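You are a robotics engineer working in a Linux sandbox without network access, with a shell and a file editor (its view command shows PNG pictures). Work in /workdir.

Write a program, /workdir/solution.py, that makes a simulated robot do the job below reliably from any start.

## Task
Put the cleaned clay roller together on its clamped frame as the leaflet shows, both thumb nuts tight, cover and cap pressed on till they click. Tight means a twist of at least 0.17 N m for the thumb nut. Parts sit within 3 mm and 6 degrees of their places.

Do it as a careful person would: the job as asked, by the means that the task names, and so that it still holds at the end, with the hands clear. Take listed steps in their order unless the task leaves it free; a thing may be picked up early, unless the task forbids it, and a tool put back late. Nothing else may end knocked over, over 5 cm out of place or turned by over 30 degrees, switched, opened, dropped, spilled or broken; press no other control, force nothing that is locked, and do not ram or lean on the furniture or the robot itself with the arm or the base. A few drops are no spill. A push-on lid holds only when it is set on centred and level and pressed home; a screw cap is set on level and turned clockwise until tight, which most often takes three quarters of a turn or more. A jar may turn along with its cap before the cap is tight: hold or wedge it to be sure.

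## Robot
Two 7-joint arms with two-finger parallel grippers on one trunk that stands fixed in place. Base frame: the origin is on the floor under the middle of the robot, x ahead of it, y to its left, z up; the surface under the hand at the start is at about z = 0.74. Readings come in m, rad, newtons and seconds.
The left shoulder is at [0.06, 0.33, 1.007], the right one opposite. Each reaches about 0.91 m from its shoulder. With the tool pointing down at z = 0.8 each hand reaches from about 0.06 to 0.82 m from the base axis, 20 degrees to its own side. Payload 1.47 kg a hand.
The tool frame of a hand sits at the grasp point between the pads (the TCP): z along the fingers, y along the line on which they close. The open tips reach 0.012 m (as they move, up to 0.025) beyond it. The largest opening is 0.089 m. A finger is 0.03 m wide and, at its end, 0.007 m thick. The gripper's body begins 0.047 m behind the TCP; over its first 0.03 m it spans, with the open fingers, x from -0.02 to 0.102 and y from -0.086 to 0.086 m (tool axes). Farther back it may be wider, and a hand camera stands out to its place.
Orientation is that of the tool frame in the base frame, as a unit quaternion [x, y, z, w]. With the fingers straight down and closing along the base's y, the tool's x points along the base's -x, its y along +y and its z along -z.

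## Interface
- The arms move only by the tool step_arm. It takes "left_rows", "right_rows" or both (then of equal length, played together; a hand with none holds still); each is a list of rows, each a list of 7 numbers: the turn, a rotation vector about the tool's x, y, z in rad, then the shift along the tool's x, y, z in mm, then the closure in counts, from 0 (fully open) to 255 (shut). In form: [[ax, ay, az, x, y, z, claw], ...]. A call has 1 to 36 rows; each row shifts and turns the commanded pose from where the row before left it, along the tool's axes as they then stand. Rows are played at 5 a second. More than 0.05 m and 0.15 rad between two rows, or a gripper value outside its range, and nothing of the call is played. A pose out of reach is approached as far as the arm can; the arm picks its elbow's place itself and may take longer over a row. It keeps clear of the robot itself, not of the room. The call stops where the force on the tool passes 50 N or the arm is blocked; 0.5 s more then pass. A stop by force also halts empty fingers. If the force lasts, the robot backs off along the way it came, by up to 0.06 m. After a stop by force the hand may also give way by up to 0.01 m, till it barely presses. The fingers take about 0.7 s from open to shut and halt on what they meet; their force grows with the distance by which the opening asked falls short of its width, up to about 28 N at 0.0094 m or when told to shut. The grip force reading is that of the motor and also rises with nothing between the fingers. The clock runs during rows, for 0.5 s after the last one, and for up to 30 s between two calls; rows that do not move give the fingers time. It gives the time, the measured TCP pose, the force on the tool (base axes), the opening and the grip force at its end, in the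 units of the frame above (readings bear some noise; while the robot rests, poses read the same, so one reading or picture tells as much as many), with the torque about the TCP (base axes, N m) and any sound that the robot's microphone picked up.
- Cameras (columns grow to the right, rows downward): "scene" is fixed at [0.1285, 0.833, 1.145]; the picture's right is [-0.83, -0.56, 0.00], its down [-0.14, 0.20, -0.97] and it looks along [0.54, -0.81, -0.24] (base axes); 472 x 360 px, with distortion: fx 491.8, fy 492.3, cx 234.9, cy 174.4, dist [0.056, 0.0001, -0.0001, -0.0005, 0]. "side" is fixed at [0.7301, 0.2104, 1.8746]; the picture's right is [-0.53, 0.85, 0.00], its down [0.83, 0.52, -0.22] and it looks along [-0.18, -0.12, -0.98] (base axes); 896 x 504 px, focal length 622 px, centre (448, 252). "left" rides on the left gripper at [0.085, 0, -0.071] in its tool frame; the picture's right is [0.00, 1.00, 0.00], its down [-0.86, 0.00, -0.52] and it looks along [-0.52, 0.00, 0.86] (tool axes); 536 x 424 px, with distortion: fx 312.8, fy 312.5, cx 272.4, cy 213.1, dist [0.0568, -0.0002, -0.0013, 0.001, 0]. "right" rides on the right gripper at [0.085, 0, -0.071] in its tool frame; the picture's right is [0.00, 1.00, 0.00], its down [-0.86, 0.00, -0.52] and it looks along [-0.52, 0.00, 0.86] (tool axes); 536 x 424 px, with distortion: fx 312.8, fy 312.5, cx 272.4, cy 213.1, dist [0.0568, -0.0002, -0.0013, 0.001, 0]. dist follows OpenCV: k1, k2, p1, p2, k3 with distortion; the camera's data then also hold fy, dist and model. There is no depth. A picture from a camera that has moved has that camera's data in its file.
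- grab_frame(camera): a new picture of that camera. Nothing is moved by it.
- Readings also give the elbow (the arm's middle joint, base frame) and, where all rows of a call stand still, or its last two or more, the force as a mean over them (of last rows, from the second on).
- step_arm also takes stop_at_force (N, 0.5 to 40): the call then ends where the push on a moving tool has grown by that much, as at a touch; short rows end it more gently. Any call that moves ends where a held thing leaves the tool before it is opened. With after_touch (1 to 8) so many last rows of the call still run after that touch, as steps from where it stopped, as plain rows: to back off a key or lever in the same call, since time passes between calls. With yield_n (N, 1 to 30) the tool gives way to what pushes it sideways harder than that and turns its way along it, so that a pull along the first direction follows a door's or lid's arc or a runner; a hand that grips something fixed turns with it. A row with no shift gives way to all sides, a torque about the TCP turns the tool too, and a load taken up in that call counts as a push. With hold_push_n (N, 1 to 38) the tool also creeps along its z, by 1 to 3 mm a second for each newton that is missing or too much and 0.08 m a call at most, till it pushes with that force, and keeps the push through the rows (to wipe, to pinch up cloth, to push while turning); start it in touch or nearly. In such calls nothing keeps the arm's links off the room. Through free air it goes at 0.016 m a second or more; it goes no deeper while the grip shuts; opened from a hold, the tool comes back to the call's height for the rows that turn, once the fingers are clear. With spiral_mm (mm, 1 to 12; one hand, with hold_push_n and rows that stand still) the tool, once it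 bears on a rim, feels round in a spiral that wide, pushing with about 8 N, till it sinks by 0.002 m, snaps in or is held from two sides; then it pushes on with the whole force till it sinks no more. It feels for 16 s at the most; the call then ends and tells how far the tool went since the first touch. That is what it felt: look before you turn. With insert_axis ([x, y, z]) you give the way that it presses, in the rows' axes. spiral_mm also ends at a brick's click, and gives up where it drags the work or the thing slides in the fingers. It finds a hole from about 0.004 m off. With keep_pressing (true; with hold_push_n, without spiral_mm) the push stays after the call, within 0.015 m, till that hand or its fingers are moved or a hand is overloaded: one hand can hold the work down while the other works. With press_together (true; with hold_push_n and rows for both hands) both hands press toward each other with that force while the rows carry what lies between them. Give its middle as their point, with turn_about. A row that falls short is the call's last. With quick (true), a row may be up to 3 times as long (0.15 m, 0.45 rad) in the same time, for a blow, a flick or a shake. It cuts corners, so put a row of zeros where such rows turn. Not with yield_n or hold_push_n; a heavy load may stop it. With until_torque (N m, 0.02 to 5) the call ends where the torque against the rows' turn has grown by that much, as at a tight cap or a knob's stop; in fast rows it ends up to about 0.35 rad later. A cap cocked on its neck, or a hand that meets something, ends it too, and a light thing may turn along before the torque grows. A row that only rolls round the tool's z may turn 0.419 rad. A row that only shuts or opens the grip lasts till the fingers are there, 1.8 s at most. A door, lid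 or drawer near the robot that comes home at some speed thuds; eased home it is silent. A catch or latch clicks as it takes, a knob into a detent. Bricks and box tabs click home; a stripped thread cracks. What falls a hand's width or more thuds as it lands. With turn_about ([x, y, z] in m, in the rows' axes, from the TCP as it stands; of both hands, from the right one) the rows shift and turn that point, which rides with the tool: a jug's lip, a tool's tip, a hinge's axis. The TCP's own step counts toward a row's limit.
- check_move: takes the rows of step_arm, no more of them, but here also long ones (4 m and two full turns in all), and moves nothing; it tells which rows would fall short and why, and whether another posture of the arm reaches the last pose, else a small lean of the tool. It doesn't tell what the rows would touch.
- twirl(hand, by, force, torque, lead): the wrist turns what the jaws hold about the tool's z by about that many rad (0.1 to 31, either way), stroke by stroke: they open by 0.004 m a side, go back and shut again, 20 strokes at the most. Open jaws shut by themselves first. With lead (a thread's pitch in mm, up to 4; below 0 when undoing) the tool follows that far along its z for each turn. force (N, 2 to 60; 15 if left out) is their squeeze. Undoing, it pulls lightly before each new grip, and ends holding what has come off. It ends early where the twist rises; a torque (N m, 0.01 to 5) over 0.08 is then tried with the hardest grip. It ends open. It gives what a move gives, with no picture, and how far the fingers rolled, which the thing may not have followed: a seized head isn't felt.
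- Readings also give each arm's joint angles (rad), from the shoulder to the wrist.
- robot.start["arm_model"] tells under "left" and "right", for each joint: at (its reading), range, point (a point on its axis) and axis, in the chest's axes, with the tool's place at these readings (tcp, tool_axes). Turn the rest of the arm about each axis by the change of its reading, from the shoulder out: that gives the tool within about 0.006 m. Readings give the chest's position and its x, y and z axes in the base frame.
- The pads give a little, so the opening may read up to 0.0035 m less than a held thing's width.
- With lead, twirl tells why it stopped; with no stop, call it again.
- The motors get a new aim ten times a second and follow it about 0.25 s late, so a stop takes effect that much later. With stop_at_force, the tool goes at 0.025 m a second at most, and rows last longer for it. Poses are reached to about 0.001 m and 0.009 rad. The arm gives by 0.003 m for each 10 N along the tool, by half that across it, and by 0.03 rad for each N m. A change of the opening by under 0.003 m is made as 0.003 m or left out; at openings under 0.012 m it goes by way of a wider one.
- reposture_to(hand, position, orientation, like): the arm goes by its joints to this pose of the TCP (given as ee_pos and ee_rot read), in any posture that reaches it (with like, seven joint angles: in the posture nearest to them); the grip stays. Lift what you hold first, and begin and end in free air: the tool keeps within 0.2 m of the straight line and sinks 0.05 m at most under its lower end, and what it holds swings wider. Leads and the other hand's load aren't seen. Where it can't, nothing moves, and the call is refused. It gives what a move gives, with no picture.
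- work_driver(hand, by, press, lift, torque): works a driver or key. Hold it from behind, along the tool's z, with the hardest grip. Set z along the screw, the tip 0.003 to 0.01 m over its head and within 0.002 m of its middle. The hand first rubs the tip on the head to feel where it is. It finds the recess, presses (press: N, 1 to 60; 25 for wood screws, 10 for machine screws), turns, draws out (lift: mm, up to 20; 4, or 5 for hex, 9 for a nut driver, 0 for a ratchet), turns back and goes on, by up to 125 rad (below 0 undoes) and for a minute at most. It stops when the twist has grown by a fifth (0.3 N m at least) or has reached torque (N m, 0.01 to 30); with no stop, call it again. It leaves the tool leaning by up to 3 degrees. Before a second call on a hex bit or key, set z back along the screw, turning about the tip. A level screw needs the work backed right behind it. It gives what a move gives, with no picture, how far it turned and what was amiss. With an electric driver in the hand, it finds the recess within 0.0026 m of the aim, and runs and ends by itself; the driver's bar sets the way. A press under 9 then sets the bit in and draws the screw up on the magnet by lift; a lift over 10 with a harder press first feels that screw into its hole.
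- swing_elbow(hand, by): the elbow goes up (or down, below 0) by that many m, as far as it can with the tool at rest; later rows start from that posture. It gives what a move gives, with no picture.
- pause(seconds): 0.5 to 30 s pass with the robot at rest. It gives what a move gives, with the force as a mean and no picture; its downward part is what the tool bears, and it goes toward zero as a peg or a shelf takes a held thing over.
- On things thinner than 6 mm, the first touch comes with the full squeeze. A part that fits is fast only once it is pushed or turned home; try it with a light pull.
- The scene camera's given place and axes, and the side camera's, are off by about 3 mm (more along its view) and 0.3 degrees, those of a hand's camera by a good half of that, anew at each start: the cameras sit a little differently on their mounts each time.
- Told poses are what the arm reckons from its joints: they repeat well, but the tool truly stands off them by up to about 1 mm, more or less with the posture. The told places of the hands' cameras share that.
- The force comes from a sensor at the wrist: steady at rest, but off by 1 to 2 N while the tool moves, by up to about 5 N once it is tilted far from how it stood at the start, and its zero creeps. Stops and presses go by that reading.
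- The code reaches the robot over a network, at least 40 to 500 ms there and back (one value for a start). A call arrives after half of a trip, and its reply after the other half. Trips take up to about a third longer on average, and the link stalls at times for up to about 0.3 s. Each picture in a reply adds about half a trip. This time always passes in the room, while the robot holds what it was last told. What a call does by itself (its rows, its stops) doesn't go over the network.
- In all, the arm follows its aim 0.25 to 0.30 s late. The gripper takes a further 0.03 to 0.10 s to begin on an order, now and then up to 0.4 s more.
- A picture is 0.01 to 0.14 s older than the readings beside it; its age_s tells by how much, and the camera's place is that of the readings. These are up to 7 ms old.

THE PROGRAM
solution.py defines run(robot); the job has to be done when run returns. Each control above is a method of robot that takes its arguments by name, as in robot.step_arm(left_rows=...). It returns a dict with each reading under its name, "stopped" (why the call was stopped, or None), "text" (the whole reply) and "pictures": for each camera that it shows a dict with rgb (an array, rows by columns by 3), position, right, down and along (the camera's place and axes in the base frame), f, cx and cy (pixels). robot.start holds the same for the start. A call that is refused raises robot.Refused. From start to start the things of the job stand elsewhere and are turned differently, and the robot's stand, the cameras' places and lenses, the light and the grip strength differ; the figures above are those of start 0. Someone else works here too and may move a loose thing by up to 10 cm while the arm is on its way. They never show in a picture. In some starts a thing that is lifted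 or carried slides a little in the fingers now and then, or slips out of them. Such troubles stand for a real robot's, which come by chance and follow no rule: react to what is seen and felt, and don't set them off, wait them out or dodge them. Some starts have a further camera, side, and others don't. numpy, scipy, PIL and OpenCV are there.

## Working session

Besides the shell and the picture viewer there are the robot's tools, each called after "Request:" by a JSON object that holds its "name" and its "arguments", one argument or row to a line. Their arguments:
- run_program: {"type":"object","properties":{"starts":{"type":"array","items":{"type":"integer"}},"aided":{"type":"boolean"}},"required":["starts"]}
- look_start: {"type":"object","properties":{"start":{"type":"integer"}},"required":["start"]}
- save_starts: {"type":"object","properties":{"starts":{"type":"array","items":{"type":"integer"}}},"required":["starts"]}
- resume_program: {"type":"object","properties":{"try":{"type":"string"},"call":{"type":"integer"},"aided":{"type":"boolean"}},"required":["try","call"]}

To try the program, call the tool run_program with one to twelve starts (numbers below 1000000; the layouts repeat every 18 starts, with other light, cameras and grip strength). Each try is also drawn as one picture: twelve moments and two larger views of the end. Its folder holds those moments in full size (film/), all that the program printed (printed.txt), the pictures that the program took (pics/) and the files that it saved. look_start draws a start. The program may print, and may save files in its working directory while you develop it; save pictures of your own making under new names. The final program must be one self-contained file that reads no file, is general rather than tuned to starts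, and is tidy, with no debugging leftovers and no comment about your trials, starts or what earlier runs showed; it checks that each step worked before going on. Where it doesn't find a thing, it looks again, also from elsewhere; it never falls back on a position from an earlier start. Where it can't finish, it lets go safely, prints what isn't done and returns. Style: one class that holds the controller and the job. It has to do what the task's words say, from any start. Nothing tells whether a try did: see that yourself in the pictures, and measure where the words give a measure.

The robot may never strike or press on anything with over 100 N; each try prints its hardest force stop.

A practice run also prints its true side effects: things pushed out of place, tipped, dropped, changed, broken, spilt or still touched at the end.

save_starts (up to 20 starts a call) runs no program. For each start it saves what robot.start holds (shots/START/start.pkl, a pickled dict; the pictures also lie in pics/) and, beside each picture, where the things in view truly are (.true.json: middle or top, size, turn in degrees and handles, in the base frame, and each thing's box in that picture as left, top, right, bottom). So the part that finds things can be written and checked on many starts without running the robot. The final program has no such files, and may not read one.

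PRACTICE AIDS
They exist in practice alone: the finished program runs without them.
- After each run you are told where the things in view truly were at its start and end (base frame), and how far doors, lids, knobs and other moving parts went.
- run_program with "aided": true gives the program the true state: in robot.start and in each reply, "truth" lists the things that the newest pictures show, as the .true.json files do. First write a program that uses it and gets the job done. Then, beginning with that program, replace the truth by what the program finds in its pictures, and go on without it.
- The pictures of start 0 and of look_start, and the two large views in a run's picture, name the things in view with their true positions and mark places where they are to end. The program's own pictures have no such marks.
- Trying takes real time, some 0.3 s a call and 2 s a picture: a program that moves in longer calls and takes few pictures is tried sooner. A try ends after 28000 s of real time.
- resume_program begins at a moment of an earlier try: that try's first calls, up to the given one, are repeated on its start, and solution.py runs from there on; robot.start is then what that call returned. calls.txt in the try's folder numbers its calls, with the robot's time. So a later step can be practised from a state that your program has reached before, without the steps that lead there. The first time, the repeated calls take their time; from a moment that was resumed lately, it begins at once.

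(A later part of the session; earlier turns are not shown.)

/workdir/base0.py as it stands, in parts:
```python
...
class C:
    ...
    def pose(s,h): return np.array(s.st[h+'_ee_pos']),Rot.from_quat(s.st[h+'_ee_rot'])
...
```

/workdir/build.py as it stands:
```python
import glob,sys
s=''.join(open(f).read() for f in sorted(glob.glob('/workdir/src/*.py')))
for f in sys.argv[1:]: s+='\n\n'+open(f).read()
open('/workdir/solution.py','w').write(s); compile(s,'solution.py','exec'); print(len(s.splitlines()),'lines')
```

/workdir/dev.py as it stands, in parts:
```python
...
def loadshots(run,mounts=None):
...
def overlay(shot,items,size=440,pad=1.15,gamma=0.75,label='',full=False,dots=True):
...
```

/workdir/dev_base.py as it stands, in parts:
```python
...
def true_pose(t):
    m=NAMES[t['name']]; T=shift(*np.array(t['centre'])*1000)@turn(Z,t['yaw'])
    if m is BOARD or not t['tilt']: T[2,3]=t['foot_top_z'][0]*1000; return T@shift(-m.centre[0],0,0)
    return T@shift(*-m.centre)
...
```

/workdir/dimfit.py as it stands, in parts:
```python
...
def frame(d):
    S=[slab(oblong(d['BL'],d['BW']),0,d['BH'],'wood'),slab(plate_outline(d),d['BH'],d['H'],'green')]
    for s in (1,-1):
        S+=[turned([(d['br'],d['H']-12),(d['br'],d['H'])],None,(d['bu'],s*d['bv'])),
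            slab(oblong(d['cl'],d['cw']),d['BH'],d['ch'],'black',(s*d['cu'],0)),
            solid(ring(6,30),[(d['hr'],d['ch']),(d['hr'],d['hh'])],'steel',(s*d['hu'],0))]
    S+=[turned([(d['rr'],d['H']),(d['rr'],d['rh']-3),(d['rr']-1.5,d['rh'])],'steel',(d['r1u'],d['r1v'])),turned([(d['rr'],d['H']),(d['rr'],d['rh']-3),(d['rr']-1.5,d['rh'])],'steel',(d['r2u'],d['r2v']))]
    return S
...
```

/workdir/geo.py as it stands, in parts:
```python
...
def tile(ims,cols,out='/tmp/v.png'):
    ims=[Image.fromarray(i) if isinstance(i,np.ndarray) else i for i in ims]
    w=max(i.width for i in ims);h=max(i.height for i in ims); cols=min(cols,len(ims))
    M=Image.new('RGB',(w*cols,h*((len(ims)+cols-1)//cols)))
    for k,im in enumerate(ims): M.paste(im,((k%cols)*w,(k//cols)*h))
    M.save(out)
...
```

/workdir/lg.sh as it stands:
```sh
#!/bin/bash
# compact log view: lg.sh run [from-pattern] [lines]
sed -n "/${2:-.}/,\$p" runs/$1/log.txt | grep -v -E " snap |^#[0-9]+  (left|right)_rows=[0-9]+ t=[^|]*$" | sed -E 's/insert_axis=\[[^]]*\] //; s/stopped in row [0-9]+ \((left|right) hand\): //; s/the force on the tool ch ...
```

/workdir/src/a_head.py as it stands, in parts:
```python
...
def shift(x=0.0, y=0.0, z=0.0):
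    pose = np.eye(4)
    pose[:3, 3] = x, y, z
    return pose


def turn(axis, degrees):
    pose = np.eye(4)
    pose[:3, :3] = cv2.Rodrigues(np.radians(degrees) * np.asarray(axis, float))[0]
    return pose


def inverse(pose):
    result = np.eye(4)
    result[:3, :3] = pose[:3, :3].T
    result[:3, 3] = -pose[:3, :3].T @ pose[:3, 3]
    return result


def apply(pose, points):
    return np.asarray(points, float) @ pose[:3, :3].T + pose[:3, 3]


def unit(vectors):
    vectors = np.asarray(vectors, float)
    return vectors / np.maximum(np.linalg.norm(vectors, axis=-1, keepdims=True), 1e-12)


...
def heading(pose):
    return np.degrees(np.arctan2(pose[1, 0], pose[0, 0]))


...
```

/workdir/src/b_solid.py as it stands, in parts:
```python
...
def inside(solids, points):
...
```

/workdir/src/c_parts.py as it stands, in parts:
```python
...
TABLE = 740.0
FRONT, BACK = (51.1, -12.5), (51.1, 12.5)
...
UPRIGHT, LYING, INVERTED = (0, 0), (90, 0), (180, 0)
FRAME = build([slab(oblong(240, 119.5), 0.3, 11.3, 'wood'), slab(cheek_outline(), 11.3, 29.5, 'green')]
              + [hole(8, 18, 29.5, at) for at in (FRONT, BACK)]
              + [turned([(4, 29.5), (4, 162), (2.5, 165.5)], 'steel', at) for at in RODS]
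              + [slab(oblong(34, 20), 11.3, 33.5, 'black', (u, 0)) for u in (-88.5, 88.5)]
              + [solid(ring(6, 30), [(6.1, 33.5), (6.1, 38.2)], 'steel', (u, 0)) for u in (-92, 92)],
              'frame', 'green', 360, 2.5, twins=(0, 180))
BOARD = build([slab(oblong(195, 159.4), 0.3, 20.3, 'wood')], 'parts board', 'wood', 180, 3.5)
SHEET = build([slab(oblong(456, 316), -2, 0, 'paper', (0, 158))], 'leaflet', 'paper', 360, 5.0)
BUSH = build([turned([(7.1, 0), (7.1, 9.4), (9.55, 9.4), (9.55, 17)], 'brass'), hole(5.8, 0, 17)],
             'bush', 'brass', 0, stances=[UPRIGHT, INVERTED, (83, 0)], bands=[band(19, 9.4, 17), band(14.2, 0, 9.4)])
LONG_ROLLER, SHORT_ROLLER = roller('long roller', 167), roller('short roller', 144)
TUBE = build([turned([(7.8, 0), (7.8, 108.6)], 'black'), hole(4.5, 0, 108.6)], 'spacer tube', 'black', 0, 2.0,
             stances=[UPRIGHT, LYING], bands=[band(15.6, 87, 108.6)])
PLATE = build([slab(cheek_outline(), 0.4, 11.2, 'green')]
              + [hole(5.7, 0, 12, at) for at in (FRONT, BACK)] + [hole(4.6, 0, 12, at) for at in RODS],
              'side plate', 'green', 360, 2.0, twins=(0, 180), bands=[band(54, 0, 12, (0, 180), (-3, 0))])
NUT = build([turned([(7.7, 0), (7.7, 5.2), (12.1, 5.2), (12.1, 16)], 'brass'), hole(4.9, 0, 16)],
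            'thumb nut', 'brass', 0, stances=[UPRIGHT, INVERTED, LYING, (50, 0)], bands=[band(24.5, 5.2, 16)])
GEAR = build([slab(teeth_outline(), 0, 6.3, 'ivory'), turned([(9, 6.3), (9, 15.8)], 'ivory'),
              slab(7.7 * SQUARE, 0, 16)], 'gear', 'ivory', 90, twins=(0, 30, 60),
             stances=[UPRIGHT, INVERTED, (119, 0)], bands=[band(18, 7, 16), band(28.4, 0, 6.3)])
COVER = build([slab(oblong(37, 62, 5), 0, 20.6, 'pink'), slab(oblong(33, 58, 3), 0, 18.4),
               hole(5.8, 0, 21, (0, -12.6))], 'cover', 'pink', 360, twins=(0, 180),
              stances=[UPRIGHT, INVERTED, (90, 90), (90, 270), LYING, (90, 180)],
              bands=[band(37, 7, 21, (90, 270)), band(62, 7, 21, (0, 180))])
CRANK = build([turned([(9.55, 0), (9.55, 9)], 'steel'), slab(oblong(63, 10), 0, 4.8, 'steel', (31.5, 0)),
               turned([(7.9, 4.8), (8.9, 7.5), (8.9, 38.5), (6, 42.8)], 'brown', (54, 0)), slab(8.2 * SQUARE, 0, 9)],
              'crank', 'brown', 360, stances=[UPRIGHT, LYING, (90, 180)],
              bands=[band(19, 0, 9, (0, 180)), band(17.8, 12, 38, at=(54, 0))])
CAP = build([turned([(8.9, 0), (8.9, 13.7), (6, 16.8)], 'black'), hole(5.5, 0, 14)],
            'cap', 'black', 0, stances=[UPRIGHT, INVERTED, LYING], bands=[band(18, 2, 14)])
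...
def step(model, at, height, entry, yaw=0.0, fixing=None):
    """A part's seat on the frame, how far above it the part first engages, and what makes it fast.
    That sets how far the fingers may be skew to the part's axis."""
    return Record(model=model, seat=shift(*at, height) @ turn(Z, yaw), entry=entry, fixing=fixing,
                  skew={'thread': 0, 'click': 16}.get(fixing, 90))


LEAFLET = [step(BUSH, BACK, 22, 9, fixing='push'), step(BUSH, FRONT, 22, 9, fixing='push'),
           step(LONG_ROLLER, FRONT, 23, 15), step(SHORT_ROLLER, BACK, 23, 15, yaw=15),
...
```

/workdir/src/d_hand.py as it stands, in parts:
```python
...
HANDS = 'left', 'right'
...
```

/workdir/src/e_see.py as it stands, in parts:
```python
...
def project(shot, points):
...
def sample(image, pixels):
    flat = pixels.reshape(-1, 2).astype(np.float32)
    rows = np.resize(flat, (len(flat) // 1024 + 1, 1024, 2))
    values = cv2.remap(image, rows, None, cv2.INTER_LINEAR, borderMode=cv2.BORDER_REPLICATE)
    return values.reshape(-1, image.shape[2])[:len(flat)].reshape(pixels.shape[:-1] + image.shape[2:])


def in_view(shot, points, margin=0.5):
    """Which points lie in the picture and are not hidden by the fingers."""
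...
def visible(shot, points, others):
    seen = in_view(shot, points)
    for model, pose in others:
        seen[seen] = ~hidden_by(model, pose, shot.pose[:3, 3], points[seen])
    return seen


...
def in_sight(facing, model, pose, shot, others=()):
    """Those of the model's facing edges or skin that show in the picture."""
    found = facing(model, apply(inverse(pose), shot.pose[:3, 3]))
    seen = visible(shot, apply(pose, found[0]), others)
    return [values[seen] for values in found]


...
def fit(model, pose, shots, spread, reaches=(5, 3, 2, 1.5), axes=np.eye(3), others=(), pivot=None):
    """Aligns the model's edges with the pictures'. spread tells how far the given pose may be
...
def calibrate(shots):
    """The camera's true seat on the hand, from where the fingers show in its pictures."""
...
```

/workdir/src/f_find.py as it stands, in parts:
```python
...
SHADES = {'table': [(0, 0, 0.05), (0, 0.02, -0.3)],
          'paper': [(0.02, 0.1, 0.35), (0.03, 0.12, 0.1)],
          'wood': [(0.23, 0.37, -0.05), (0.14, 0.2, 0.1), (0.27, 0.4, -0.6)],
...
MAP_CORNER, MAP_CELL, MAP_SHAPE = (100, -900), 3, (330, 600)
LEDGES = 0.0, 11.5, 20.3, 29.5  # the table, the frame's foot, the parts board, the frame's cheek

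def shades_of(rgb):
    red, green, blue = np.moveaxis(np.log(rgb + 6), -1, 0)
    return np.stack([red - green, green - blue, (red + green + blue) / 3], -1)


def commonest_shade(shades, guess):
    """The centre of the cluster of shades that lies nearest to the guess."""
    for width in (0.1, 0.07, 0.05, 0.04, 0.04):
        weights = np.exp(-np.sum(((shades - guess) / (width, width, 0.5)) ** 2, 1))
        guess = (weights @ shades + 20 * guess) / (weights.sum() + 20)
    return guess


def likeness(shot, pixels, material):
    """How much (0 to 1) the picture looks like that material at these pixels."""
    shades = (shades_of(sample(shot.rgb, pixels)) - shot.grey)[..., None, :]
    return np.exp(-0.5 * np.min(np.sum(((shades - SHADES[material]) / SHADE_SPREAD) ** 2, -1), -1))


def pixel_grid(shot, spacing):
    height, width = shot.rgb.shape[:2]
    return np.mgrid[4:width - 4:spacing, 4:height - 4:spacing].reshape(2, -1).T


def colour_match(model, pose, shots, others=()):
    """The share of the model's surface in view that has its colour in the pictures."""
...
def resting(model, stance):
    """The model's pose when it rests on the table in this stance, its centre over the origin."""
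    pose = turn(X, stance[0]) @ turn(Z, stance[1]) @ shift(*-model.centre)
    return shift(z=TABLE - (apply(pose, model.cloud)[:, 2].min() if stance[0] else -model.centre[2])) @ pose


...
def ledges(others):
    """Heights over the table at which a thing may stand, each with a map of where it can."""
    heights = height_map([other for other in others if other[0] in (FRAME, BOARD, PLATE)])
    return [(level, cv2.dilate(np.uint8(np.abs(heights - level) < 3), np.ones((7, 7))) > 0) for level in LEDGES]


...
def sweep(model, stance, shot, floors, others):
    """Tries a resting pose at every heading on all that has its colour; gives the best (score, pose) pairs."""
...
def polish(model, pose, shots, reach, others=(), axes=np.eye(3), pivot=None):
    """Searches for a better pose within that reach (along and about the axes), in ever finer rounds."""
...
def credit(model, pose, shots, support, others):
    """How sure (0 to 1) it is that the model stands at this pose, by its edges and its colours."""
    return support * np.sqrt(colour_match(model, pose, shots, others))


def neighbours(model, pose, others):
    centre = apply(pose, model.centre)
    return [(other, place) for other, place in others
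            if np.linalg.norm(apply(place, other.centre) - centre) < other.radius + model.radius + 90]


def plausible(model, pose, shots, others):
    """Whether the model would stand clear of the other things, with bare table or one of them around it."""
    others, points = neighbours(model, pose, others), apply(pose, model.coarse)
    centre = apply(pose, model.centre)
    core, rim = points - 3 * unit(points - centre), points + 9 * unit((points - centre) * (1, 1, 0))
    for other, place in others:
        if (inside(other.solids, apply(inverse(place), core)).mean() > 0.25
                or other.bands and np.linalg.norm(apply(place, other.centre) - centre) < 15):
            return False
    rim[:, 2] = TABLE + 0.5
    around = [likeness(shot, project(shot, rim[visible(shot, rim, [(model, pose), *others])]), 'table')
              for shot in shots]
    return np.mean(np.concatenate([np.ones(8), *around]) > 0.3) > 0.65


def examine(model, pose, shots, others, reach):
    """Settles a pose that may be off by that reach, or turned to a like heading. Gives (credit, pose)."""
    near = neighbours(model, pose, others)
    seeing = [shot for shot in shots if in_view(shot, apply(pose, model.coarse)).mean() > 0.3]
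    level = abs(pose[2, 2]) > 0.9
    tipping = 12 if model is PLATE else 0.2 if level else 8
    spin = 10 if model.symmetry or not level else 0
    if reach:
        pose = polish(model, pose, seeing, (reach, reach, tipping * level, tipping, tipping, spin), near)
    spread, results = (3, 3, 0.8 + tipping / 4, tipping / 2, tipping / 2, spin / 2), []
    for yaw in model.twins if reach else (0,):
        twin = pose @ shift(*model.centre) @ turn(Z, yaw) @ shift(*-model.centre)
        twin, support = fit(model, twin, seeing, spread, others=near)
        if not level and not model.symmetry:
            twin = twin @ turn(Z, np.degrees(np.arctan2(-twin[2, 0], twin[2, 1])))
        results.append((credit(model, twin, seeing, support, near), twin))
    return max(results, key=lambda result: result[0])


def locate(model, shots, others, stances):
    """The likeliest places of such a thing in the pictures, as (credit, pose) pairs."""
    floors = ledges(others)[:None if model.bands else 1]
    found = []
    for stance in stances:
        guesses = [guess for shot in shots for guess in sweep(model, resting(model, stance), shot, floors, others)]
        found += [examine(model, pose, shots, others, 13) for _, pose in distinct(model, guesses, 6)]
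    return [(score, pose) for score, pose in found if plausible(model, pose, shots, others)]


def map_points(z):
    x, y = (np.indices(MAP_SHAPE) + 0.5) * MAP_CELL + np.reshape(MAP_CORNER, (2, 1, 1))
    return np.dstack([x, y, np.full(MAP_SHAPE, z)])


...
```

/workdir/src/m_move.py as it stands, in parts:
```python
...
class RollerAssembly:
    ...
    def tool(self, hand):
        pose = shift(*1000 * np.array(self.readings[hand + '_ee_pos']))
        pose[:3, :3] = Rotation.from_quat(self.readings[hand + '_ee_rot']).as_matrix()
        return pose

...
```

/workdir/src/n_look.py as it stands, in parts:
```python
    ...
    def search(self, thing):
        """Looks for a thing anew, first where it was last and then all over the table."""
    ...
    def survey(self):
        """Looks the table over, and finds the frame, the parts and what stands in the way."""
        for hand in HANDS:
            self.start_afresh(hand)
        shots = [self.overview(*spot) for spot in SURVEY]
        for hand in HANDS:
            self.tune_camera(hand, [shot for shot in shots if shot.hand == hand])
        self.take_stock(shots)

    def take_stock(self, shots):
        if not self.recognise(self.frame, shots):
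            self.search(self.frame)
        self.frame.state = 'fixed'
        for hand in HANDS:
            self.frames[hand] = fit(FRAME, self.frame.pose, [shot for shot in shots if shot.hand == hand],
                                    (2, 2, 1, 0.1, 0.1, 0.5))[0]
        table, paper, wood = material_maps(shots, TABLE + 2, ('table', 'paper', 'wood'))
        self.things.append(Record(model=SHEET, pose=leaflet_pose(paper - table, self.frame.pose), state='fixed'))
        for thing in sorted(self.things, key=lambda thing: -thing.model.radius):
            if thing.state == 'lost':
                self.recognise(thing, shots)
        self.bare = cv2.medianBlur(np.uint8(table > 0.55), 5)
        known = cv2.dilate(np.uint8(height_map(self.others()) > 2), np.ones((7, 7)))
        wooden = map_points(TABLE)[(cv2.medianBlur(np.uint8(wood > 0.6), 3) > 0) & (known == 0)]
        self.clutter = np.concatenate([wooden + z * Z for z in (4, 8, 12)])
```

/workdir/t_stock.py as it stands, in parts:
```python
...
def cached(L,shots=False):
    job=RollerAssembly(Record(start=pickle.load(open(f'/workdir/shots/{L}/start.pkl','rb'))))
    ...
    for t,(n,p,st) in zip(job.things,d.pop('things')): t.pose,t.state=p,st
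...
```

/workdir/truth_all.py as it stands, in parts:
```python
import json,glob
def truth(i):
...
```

```bash
cd /workdir && ./lg.sh 012_start7 "===== 6 side" 32 | cut -c1-200; grep -n "snap" runs/012_start7/log.txt | tail -16 | head -8; grep survey runs/012_start7/log.txt | cut -c200-; python3 - <<'EOF'
from truth_all import truth
seen=set()
for t in truth(7):
    if t['name'] not in seen: print(t['name'],t['size'],t['foot_top_z']); seen.add(t['name'])
EOF
```

```text
===== 6 side plate loose t 502.1
 plan right 1.3 final w 54 tilt [0, 0] yaw [3, 90] 0s
 examine 0.53 [ 514.28 -227.8 744.69] yaw -176 lean 0
 recheck ERR [-1.72 0.2 -1.31] yaw 0.5 lean 0.4 true tilt 0 foot 0
#238 r8 saf=7 t=517.1 [ 517.3 -227.7 789.1] F [-0.9, -0.6, 0.4] w 63.3
 examine 0.04 [ 511.36 -221.38 758.77] yaw -3 lean 6
 examine 0.20 [ 463.46 -217.53 750.09] yaw -172 lean 5
 examine 0.41 [ 459.77 -214.9 746.47] yaw -178 lean 3
 examine 0.12 [ 531.16 -113.07 787.26] yaw -86 lean 16
 examine 0.17 [ 428. -197.97 743.25] yaw -9 lean 8
 !! recheck the side plate is not where it was seen
===== 6 side plate lost t 517.1
 found side plate [ 456.82 -215.05 734.26] ERR [-1.09 -0.27 -5.95] yaw 0.3 lean 2.4 true tilt 0 foot 0
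 !! plan the side plate is out of reach
===== 6 side plate loose t 523.2
 !! plan the side plate is out of reach
===== 6 side plate loose t 523.2
 !! plan the side plate is out of reach
===== 6 side plate loose t 523.2
 !! plan the side plate is out of reach
===== 6 side plate loose t 523.2
 !! plan the side plate is out of reach
===== 6 side plate loose t 523.2
 !! plan the side plate is out of reach
===== 6 side plate loose t 523.2
 !! plan the side plate is out of reach
===== 6 side plate loose t 523.2
 !! plan the side plate is out of reach
===== 6 side plate loose t 523.2
 !! plan the side plate is out of reach
===== 6 side plate loose t 523.2
 !! plan the side plate is out of reach
290:#169 snap 33 right short roller
296:#173 snap 34 right short roller
308:#180 snap 35 right short roller
319:#186 snap 36 left spacer tube
323:#188 snap 37 left spacer tube
332:#194 snap 38 left spacer tube
338:#198 snap 39 left spacer tube
352:#207 snap 40 left spacer tube
 roller', [478.0, 227.0, 746.0]), ('spacer tube', [450.0, 289.0, 761.0]), ('spacer tube', [360.0, 247.0, 761.0]), ('side plate', [516.0, -228.0, 740.0]), ('thumb nut', [469.0, -313.0, 740.0]), ('thumb nut', [378.0, 26.0, 739.0]), ('gear', [419.0, -354.0, 740.0]), ('gear', [541.0, -470.0, 740.0]), ('cover', [400.0, -433.0, 739.0]), ('crank', [619.0, 10.0, 740.0]), ('cap', [334.0, -26.0, 740.0]), ('leaflet', [689.0, -176.0, 740.0])] 49182
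roller bush [0.019, 0.019, 0.017] [0.74, 0.757]
long roller [0.022, 0.022, 0.167] [0.746, 0.913]
roller gear [0.029, 0.029, 0.016] [0.74, 0.756]
short roller [0.022, 0.022, 0.144] [0.746, 0.89]
spacer tube [0.015, 0.015, 0.109] [0.761, 0.87]
roller side plate [0.152, 0.066, 0.012] [0.74, 0.752]
roller hand crank [0.073, 0.019, 0.043] [0.74, 0.783]
thumb nut [0.024, 0.024, 0.016] [0.74, 0.756]
gear cover [0.037, 0.062, 0.021] [0.74, 0.761]
shaft cap [0.018, 0.018, 0.017] [0.74, 0.757]
roller parts board [0.195, 0.16, 0.041] [0.74, 0.781]
cheek rest [0.1, 0.08, 0.012] [0.74, 0.752]
```

View /workdir/runs/012_start7/film.png

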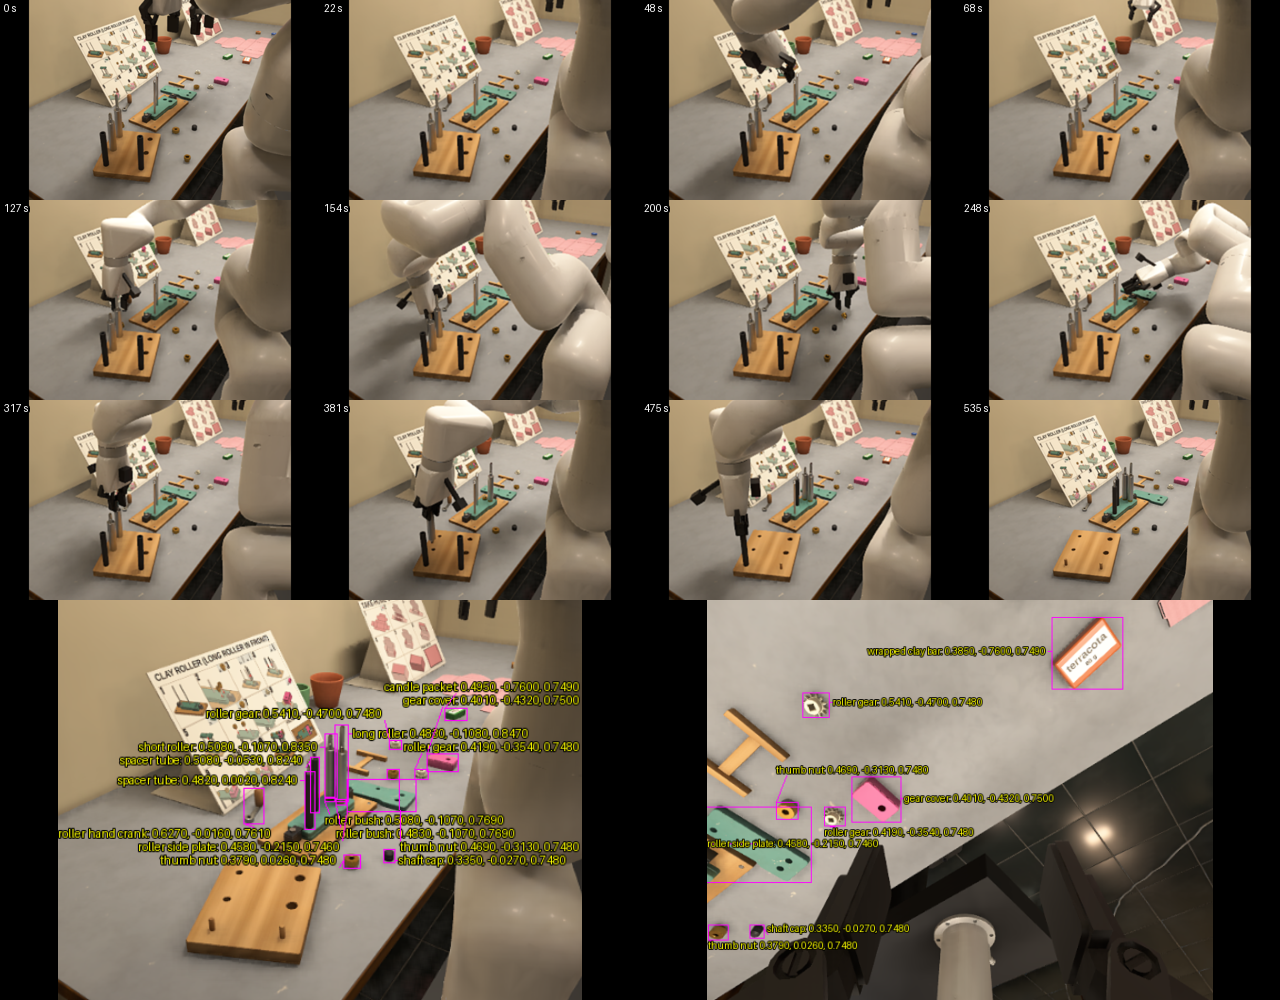

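```bash
cd /workdir && cat >> dev.py <<'EOF'
NAMES={'roller bush':BUSH,'long roller':LONG_ROLLER,'short roller':SHORT_ROLLER,'spacer tube':TUBE,'roller side plate':PLATE,'thumb nut':NUT,'roller gear':GEAR,'gear cover':COVER,'roller hand crank':CRANK,'shaft cap':CAP,'roller parts board':BOARD}
def load(run):
    f=f'{_here}/runs/{run}/mounts.pkl'; S=loadshots(run)
    if not os.path.exists(f):
        pickle.dump({h:calibrate([s for s in S[:10] if s.hand==h]) for h in HANDS},open(f,'wb')); S=loadshots(run)
    for h in HANDS:
        mid=map_points(TABLE)[57:200:2,200:400:2].reshape(-1,3)
        sh=np.concatenate([shades_of(sample(s.rgb,project(s,mid[in_view(s,mid)]))) for s in S[:10] if s.hand==h]); g=commonest_shade(sh,np.median(sh,0))
        for s in S:
            if s.hand==h: s.grey=commonest_shade(shades_of(sample(s.rgb,pixel_grid(s,6))),g)
    return S
def tpose(t):
    m=NAMES[t['name']]
    return shift(*np.array(t['centre'])*1000)@turn(Z,t['yaw'])@turn(X,180 if t['tilt']>170 else 0)@shift(*-m.centre)
def truths(s,m): return [t for t in s.truth or [] if NAMES.get(t['name']) is m]
EOF
grep -E "snap|=====" runs/012_start7/log.txt | sed -n 11,32p | tr '\n' ';'; cat > /tmp/t.py <<'EOF'
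import sys; sys.path.insert(0,'/workdir')
from dev import *
S=load('012_start7'); ims=[]
for k in (10,12,13,19,20,21,23,24,25,26):
    s=S[k]; t=min(truths(s,BUSH),key=lambda t:np.linalg.norm(np.array(t['centre'])*1000-s.tool[:3,3])); P=tpose(t)
    P,sup=fit(BUSH,P,[s],(1,1,.5,.2,.2,0))
    ims.append(overlay(s,[(BUSH,P)],size=300,pad=1.3,label=f'{k} {sup:.2f} c{colour_match(BUSH,P,[s]):.2f}'))
tile(ims,5)
EOF
python3 /tmp/t.py
```

```text
===== 0 bush loose t 74.7;#46 snap 10 right bush;===== 0 bush loose t 113.3;#53 snap 11 left bush;#55 snap 12 left bush;#60 snap 13 left bush;#64 snap 14 left bush;===== 0 bush loose t 178.6;#72 snap 15 left bush;===== 0 bush loose t 185.8;#76 snap 16 left bush;#78 snap 17 left bush;#86 snap 18 left bush;#89 snap 19 left bush;#99 snap 20 left bush;===== 1 bush loose t 243.6;#103 snap 21 left bush;#105 snap 22 left bush;#117 snap 23 left bush;#121 snap 24 left bush;#129 snap 25 left bush;===== 2 long roller loose t 300.3;
```

View /tmp/v.png

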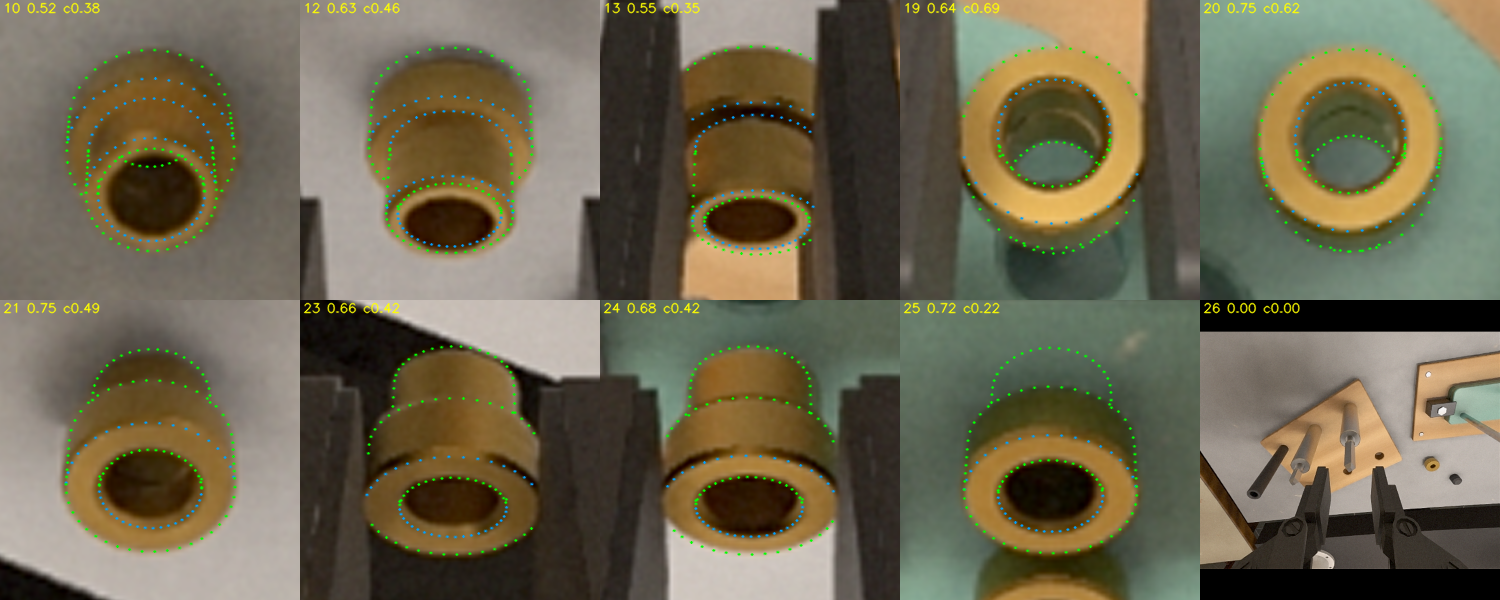

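```bash
cd /workdir && python3 - <<'EOF'
s=open('src/f_find.py').read()
a=s.index('def plausible('); b=s.index('def locate(')
s=s[:a]+'''def plausible(model, pose, shots, others):
    """Whether the model would stand clear of the other things; a small one also needs bare table around it."""
    others, points = neighbours(model, pose, others), apply(pose, model.coarse)
    centre = apply(pose, model.centre)
    core, rim = points - 3 * unit(points - centre), points + 9 * unit((points - centre) * (1, 1, 0))
    for other, place in others:
        if (inside(other.solids, apply(inverse(place), core)).mean() > 0.25
                or other.bands and model.bands and np.linalg.norm(apply(place, other.centre) - centre) < 15):
            return False
    rim[:, 2] = TABLE + 0.5
    around = [likeness(shot, project(shot, rim[visible(shot, rim, [(model, pose), *others])]), 'shade')
              for shot in shots]
    return model.radius > 50 or np.mean(np.concatenate([np.ones(8), *around]) > 0.3) > 0.6


def examine(model, pose, shots, others, reach):
    """Settles a pose that may be off by that reach, or turned to a like heading. Gives (credit, pose)."""
    near = neighbours(model, pose, others)
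    seeing = [shot for shot in shots if in_view(shot, apply(pose, model.coarse)).mean() > 0.3]
    level = abs(pose[2, 2]) > 0.9
    spin = 10 if model.symmetry or not level else 0
    starts = [(pose, 0.25, 0.2) if level else (pose, 0.8, 8)]
    if model is PLATE:
        starts = [(shift(*pose[:2, 3], TABLE) @ turn(Z, heading(pose)), 0.25, 0.2), (pose, 3, 12)]
    results = []
    for start, lift, tipping in starts:
        if reach:
            start = polish(model, start, seeing, (reach, reach, 4 * (lift - 0.25), tipping, tipping, spin), near)
        for yaw in model.twins if reach else (0,):
            twin = start @ shift(*model.centre) @ turn(Z, yaw) @ shift(*-model.centre)
            twin, support = fit(model, twin, seeing, (3, 3, lift, tipping / 2, tipping / 2, spin / 2), others=near)
            if not level and not model.symmetry:
                twin = twin @ turn(Z, np.degrees(np.arctan2(-twin[2, 0], twin[2, 1])))
            sunk = max(TABLE - apply(twin, model.cloud)[:, 2].min(), 0)
            results.append((credit(model, twin, seeing, support, near) * (1 - 0.02 * lift - 0.03 * sunk), twin))
    return max(results, key=lambda result: result[0])


'''+s[b:]
s=s.replace("""          'paper': [(0.02""","""          'shade': [(0, 0, 0.05), (0, 0.02, -0.3), (0.03, 0.05, -0.7)],
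          'paper': [(0.02""")
s=s.replace("LEDGES = 0.0, 11.5, 20.3, 29.5  # the table, the frame's foot, the parts board, the frame's cheek","LEDGES = 0.0, 11.5, 20.3, 29.5, 150.0  # the table, the frame's foot, the parts board, the cheek, the side plate")
open('src/f_find.py','w').write(s)
s=open('src/c_parts.py').read()
s=s.replace("INVERTED, (83, 0)]","INVERTED, (78, 0)]").replace("step(BUSH, BACK, 22, 9, fixing='push'), step(BUSH, FRONT, 22, 9,","step(BUSH, BACK, 21.5, 9, fixing='push'), step(BUSH, FRONT, 21.5, 9,")
open('src/c_parts.py','w').write(s)
s=open('src/n_look.py').read()
s=s.replace('''        wooden = map_points(TABLE)[(cv2.medianBlur(np.uint8(wood > 0.6), 3) > 0) & (known == 0)]
        self.clutter = np.concatenate([wooden + z * Z for z in (4, 8, 12)])
''','''        inland = cv2.morphologyEx(self.bare, cv2.MORPH_CLOSE, np.ones((41, 41)))
        wooden = map_points(TABLE)[cv2.medianBlur(np.uint8(wood > 0.6), 3) * inland > known]
        self.clutter = np.concatenate([wooden + z * Z for z in (4, 8, 12)])
''')
s=s.replace('''        self.take_stock(shots)

''','''        self.take_stock(shots)
        for thing in self.things:
            if thing.state == 'lost':
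                with contextlib.suppress(Setback):
                    self.search(thing)

''')
open('src/n_look.py','w').write(s)
EOF
export OMP_NUM_THREADS=1; (python3 t_stock.py 6 4 0 1 2 3 5 7 8 > /tmp/a.txt 2>&1 &  python3 t_stock.py 9 10 11 12 13 14 15 16 17 > /tmp/b.txt 2>&1; wait); cat /tmp/a.txt /tmp/b.txt
```

```text
6 board29(d502)(a80) bush54 bush48 long roller:LOST short roller:LOST tube44(d21) tube30(d269)(t96) plate67 nut64 nut42 gear45(a28) gear38(a30) cover55 crank54 cap59 leaf [204.  30.] -98 645 48
4 board73 bush53 bush49 long52 short67 tube70 tube64 plate55 nut77 nut62 gear46 gear33(a16) cover52 crank52 cap75 leaf [218.   0.] -94 128 34
0 board63 bush62 bush61 long56 short44 tube67 tube46 plate58(d3) nut61 nut54 gear38 gear36(a6) cover54 crank52 cap65 leaf [184.  30.] -96 320 32
1 board65 bush57 bush54 long60 short52 tube66 tube48 plate47(t14) nut63 nut63 gear47 gear47 cover58 crank57 cap76 leaf [192. -70.] -84 229 34
2 board65 bush54 bush51 long45 short42 tube58 tube39(d447) plate58 nut60 nut59 gear48 gear44 cover53 crank51 cap73 leaf [180. -80.] -78 302 31
3 board52 bush48 bush42 long53 short50 tube59 tube47 plate57 nut54 nut44 gear53 gear52 cover49 crank52 cap69 leaf [196. -40.] -82 298 34
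5 board43 bush45 bush38 long44 short51 tube69 tube47 plate47(t8) nut67 nut42 gear46 gear46 cover48 crank54 cap65 leaf [198.  80.] -98 102 36
7 board59 bush53 bush40(t180) long57 short49 tube46 tube44 plate55 nut63 nut51 gear49 gear48 cover58 crank50 cap68 leaf [ 194. -120.] -84 430 42
8 board56 bush56 bush44 long57 short50 tube63 tube42 plate45(t4) nut57 nut38 gear51 gear35(a30) cover51 crank47 cap63 leaf [194.  30.] -94 321 29
9 board66 bush68 bush56 long60 short60 tube55 tube53 plate61 nut64 nut60 gear59 gear46 cover59 crank55 cap74 leaf [186. -10.] -92 726 34
10 board60 bush57 bush53 long52 short54 tube71 tube65 plate49(t7) nut69 nut59 gear49 gear45 cover63 crank48 cap70 leaf [ 204. -110.] -82 147 33
11 board67 bush50 bush49 long44 short41 tube62 tube59 plate62 nut63 nut57 gear52 gear37 cover52 crank55 cap54 leaf [208.  40.] -94 46 32
12 board56 bush52 bush37 long57 short57 tube56 tube51 plate52(d4) nut49(d3) nut40 gear50 gear39(d3) cover56 crank32(d3) cap44 leaf [186.  20.] -96 569 39
13 board75 bush64 bush62 long56 short51 tube65 tube56 plate56 nut43 nut42 gear60 gear38 cover64(a180) crank57 cap46 leaf [168.  10.] -90 45 32
14 board65 bush60 bush46 long54 short40 tube68 tube64 plate62 nut63 nut62 gear50 gear48 cover65 crank60 cap70 leaf [188.  40.] -86 305 32
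15 board66 bush62 bush53 long54 short62 tube70 tube64 plate68 nut67 nut60 gear57 gear50 cover58 crank58 cap76 leaf [222.  60.] -94 357 35
16 board51 bush51 bush38 long44 short48 tube60 tube33 plate46(d7)(t6) nut61 nut41 gear49 gear44 cover49 crank60 cap69 leaf [208.  10.] -86 182 38
17 board70 bush61 bush55 long61 short50 tube67 tube54 plate63 nut70 nut67 gear53 gear43 cover46 crank53 cap80 leaf [208. -10.] -90 339 30
```

```bash
cd /workdir && cat > /tmp/t.py <<'EOF'
import sys; sys.path.insert(0,'/workdir')
from t_stock import *
job,S,T=cached(6,True)
B=[true_pose(t) for t in T if NAMES.get(t['name']) is BOARD][0]; print(B[:3,3],heading(B))
others=[(FRAME,job.frame.pose),(SHEET,job.things[-1].pose)]
print(examine(BOARD,B,S,others,0)[0], examine(BOARD,B,S,others,13)[0],plausible(BOARD,B,S,others))
for i,s in enumerate(S):
    print(i,[(round(sc,2),P[:2,3].round().tolist(),round(heading(P))) for sc,P in sweep(BOARD,resting(BOARD,UPRIGHT),s,ledges(others)[:1],others)])
tile([overlay(s,[(BOARD,B)],full=True,size=380,gamma=1) for s in S],4)
EOF
python3 /tmp/t.py
```

```text
[496. 250. 740.] -81.0
0.41434291194181955 0.4103876655928231 True
0 [(np.float64(0.66), [489.0, 253.0], 98), (np.float64(0.61), [501.0, 208.0], 90), (np.float64(0.57), [478.0, 560.0], 0), (np.float64(0.56), [717.0, 521.0], 172)]
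1 [(np.float64(0.63), [500.0, 251.0], 98), (np.float64(0.62), [513.0, 183.0], 90), (np.float64(0.58), [675.0, 558.0], 0), (np.float64(0.55), [925.0, 520.0], 172)]
2 [(np.float64(0.56), [512.0, 244.0], 105), (np.float64(0.45), [433.0, 231.0], 105), (np.float64(0.43), [512.0, 173.0], 90), (np.float64(0.43), [930.0, 251.0], 172)]
3 [(np.float64(0.66), [491.0, 253.0], 98), (np.float64(0.54), [549.0, 276.0], 45), (np.float64(0.52), [502.0, 300.0], 82), (np.float64(0.51), [526.0, 218.0], 0)]
4 [(np.float64(0.4), [549.0, -108.0], 165), (np.float64(0.39), [559.0, -308.0], 45), (np.float64(0.37), [478.0, -168.0], 105), (np.float64(0.37), [442.0, -37.0], 90)]
5 [(np.float64(0.4), [440.0, -39.0], 90), (np.float64(0.39), [556.0, -72.0], 172), (np.float64(0.38), [571.0, -353.0], 82), (np.float64(0.37), [570.0, -285.0], 82)]
6 [(np.float64(0.38), [532.0, -299.0], 90), (np.float64(0.34), [591.0, -298.0], 38), (np.float64(0.27), [544.0, -381.0], 90), (np.float64(0.25), [591.0, -381.0], 82)]
7 [(np.float64(0.39), [522.0, -183.0], 0), (np.float64(0.36), [525.0, -297.0], 82), (np.float64(0.34), [583.0, -298.0], 38), (np.float64(0.33), [476.0, -183.0], 105)]
```

View /tmp/v.png

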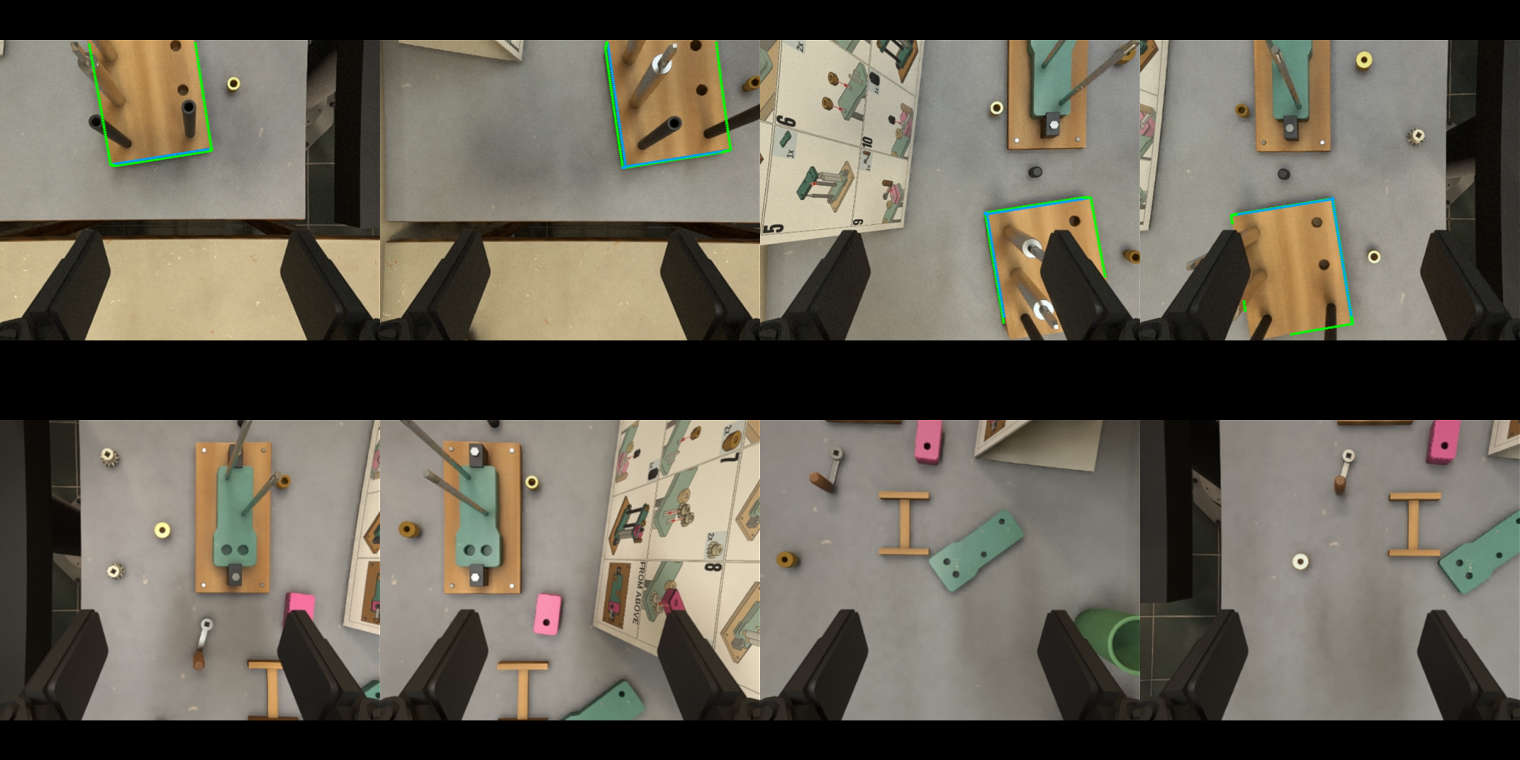

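```bash
cd /workdir && cat > /tmp/t.py <<'EOF'
import sys; sys.path.insert(0,'/workdir')
from t_stock import *
job,S,T=cached(6,True)
B=[true_pose(t) for t in T if NAMES.get(t['name']) is BOARD][0]
others=[(FRAME,job.frame.pose),(SHEET,job.things[-1].pose)]
print([s.grey.round(2) for s in S])
print([(round(sc,2),P[:2,3].round().tolist(),round(heading(P))) for sc,P in locate(BOARD,S,others,[UPRIGHT])])
for s in S[:4]:
    p,c=in_sight(facing_skin,BOARD,B,s); sh=shades_of(sample(s.rgb,project(s,apply(B,p))))-s.grey
    print(np.median(sh,0).round(2),colour_match(BOARD,B,[s]),fit(BOARD,B,[s],(3,3,.3,.1,.1,3))[1])
print([(t.model.name,t.state) for t in sorted(job.things,key=lambda t:-t.model.radius)][:5])
EOF
python3 /tmp/t.py
```

```text
[array([0.02, 0.07, 5.01]), array([0.02, 0.08, 4.91]), array([0.02, 0.08, 5.02]), array([0.01, 0.05, 5.01]), array([0.04, 0.06, 5.03]), array([0.04, 0.06, 5.01]), array([0.03, 0.06, 4.9 ]), array([0.03, 0.05, 4.94])]
[(np.float64(0.41), [496.0, 249.0], 99), (np.float64(0.2), [508.0, 174.0], 99), (np.float64(0.17), [679.0, 556.0], 0), (np.float64(0.14), [478.0, 555.0], 0), (np.float64(0.28), [724.0, 527.0], -180), (np.float64(0.43), [915.0, 527.0], 179)]
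[ 0.23  0.39 -0.17] 0.7371207880361341 0.5131184387707945
[ 0.24  0.37 -0.15] 0.7176431578250666 0.517805492878852
[ 0.24  0.37 -0.11] 0.7107471080652765 0.44266844441707065
[ 0.26  0.44 -0.14] 0.7311578866666948 0.7024158930240513
[('leaflet', 'fixed'), ('frame', 'fixed'), ('parts board', 'loose'), ('long roller', 'lost'), ('side plate', 'loose')]
```

```bash
cd /workdir && python3 - <<'EOF'
s=open('src/f_find.py').read()
s=s.replace('''"""Whether the model would stand clear of the other things; a small one also needs bare table around it."""''','''"""Whether the model would stand clear of the other things, with bare table or one of them around it."""''')
s=s.replace("return model.radius > 50 or np.mean(","return model in (FRAME, PLATE) or np.mean(")
open('src/f_find.py','w').write(s)
EOF
cat > /tmp/t.py <<'EOF'
import sys; sys.path.insert(0,'/workdir')
from t_stock import *
for L in range(18):
    job,S,T=cached(L,True)
    B=[true_pose(t) for t in T if NAMES.get(t['name']) is BOARD][0]
    others=[(FRAME,job.frame.pose),(SHEET,job.things[-1].pose)]
    def frac(pose):
        model=BOARD; points=apply(pose,model.coarse); centre=apply(pose,model.centre); rim=points+9*unit((points-centre)*(1,1,0)); rim[:,2]=TABLE+.5
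        around=[likeness(shot,project(shot,rim[visible(shot,rim,[(model,pose),*others])]),'shade') for shot in S]
        return round(float(np.mean(np.concatenate([np.ones(8),*around])>.3)),2)
    print(L,frac(B),[(round(float(sc),2),int(np.hypot(*(P-B)[:2,3])),frac(P)) for sc,P in locate(BOARD,S,others,[UPRIGHT])])
EOF
python3 /tmp/t.py
```

```text
0 0.86 [(0.58, 1, 0.92), (0.24, 32, 0.73), (0.12, 302, 0.78), (0.27, 35, 0.77)]
1 0.93 [(0.62, 0, 0.94), (0.28, 29, 0.82)]
2 0.9 [(0.61, 0, 0.91), (0.25, 32, 0.88), (0.05, 54, 0.75), (0.06, 206, 0.77)]
3 0.92 [(0.46, 1, 0.94)]
4 0.89 [(0.66, 0, 0.88)]
5 0.9 [(0.4, 1, 0.97), (0.12, 59, 0.64), (0.18, 396, 0.87)]
6 0.95 [(0.41, 0, 0.95), (0.2, 77, 0.7), (0.28, 358, 0.76), (0.43, 502, 0.91)]
7 0.97 [(0.53, 0, 0.97), (0.23, 40, 0.7), (0.26, 45, 0.64)]
8 0.93 [(0.5, 0, 0.98), (0.23, 40, 0.66), (0.03, 91, 0.68), (0.02, 114, 0.68)]
9 0.9 [(0.61, 0, 0.92), (0.31, 316, 0.72), (0.11, 364, 0.71), (0.17, 28, 0.81)]
10 0.95 [(0.53, 1, 0.93), (0.15, 36, 0.76), (0.22, 48, 0.76)]
11 0.95 [(0.6, 1, 0.87), (0.25, 32, 0.76), (0.06, 44, 0.67), (0.05, 65, 0.73)]
12 0.91 [(0.5, 1, 0.93), (0.1, 33, 0.66)]
13 0.92 [(0.69, 1, 0.85), (0.24, 37, 0.79), (0.27, 35, 0.76), (0.33, 40, 0.61), (0.09, 85, 0.63)]
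14 0.95 [(0.61, 0, 0.93), (0.25, 36, 0.83), (0.14, 104, 0.66), (0.05, 101, 0.67)]
15 0.95 [(0.6, 1, 0.97), (0.33, 32, 0.75), (0.2, 34, 0.8)]
16 0.86 [(0.47, 1, 0.84), (0.15, 34, 0.79)]
17 0.92 [(0.6, 1, 0.92), (0.22, 62, 0.61), (0.03, 200, 0.9)]
```

```bash
cd /workdir && python3 - <<'EOF'
s=open('src/f_find.py').read()
s=s.replace('''    """The likeliest places of such a thing in the pictures, as (credit, pose) pairs."""''','''    """The likeliest places of such a thing as (credit, pose) pairs; what is partly out of view counts less."""''')
s=s.replace('''    return [(score, pose) for score, pose in found if plausible(model, pose, shots, others)]
''','''    return [(score * np.any([in_view(shot, apply(pose, model.coarse)) for shot in shots], 0).mean(), pose)
            for score, pose in found if plausible(model, pose, shots, others)]
''')
open('src/f_find.py','w').write(s)
EOF
OMP_NUM_THREADS=1 python3 t_stock.py 6 2; python3 build.py dev_base.py dev_log.py
```

```text
6 board45 bush54 bush48 long56 short50 tube66 tube47 plate67 nut64 nut42 gear45(a28) gear38(a30) cover55 crank54 cap59 leaf [204.  30.] -98 457 35
2 board65 bush54 bush51 long45 short42 tube58 spacer tube:LOST plate58 nut60 nut59 gear48 gear44 cover53 crank51 cap73 leaf [180. -80.] -78 302 35
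1602 lines
```

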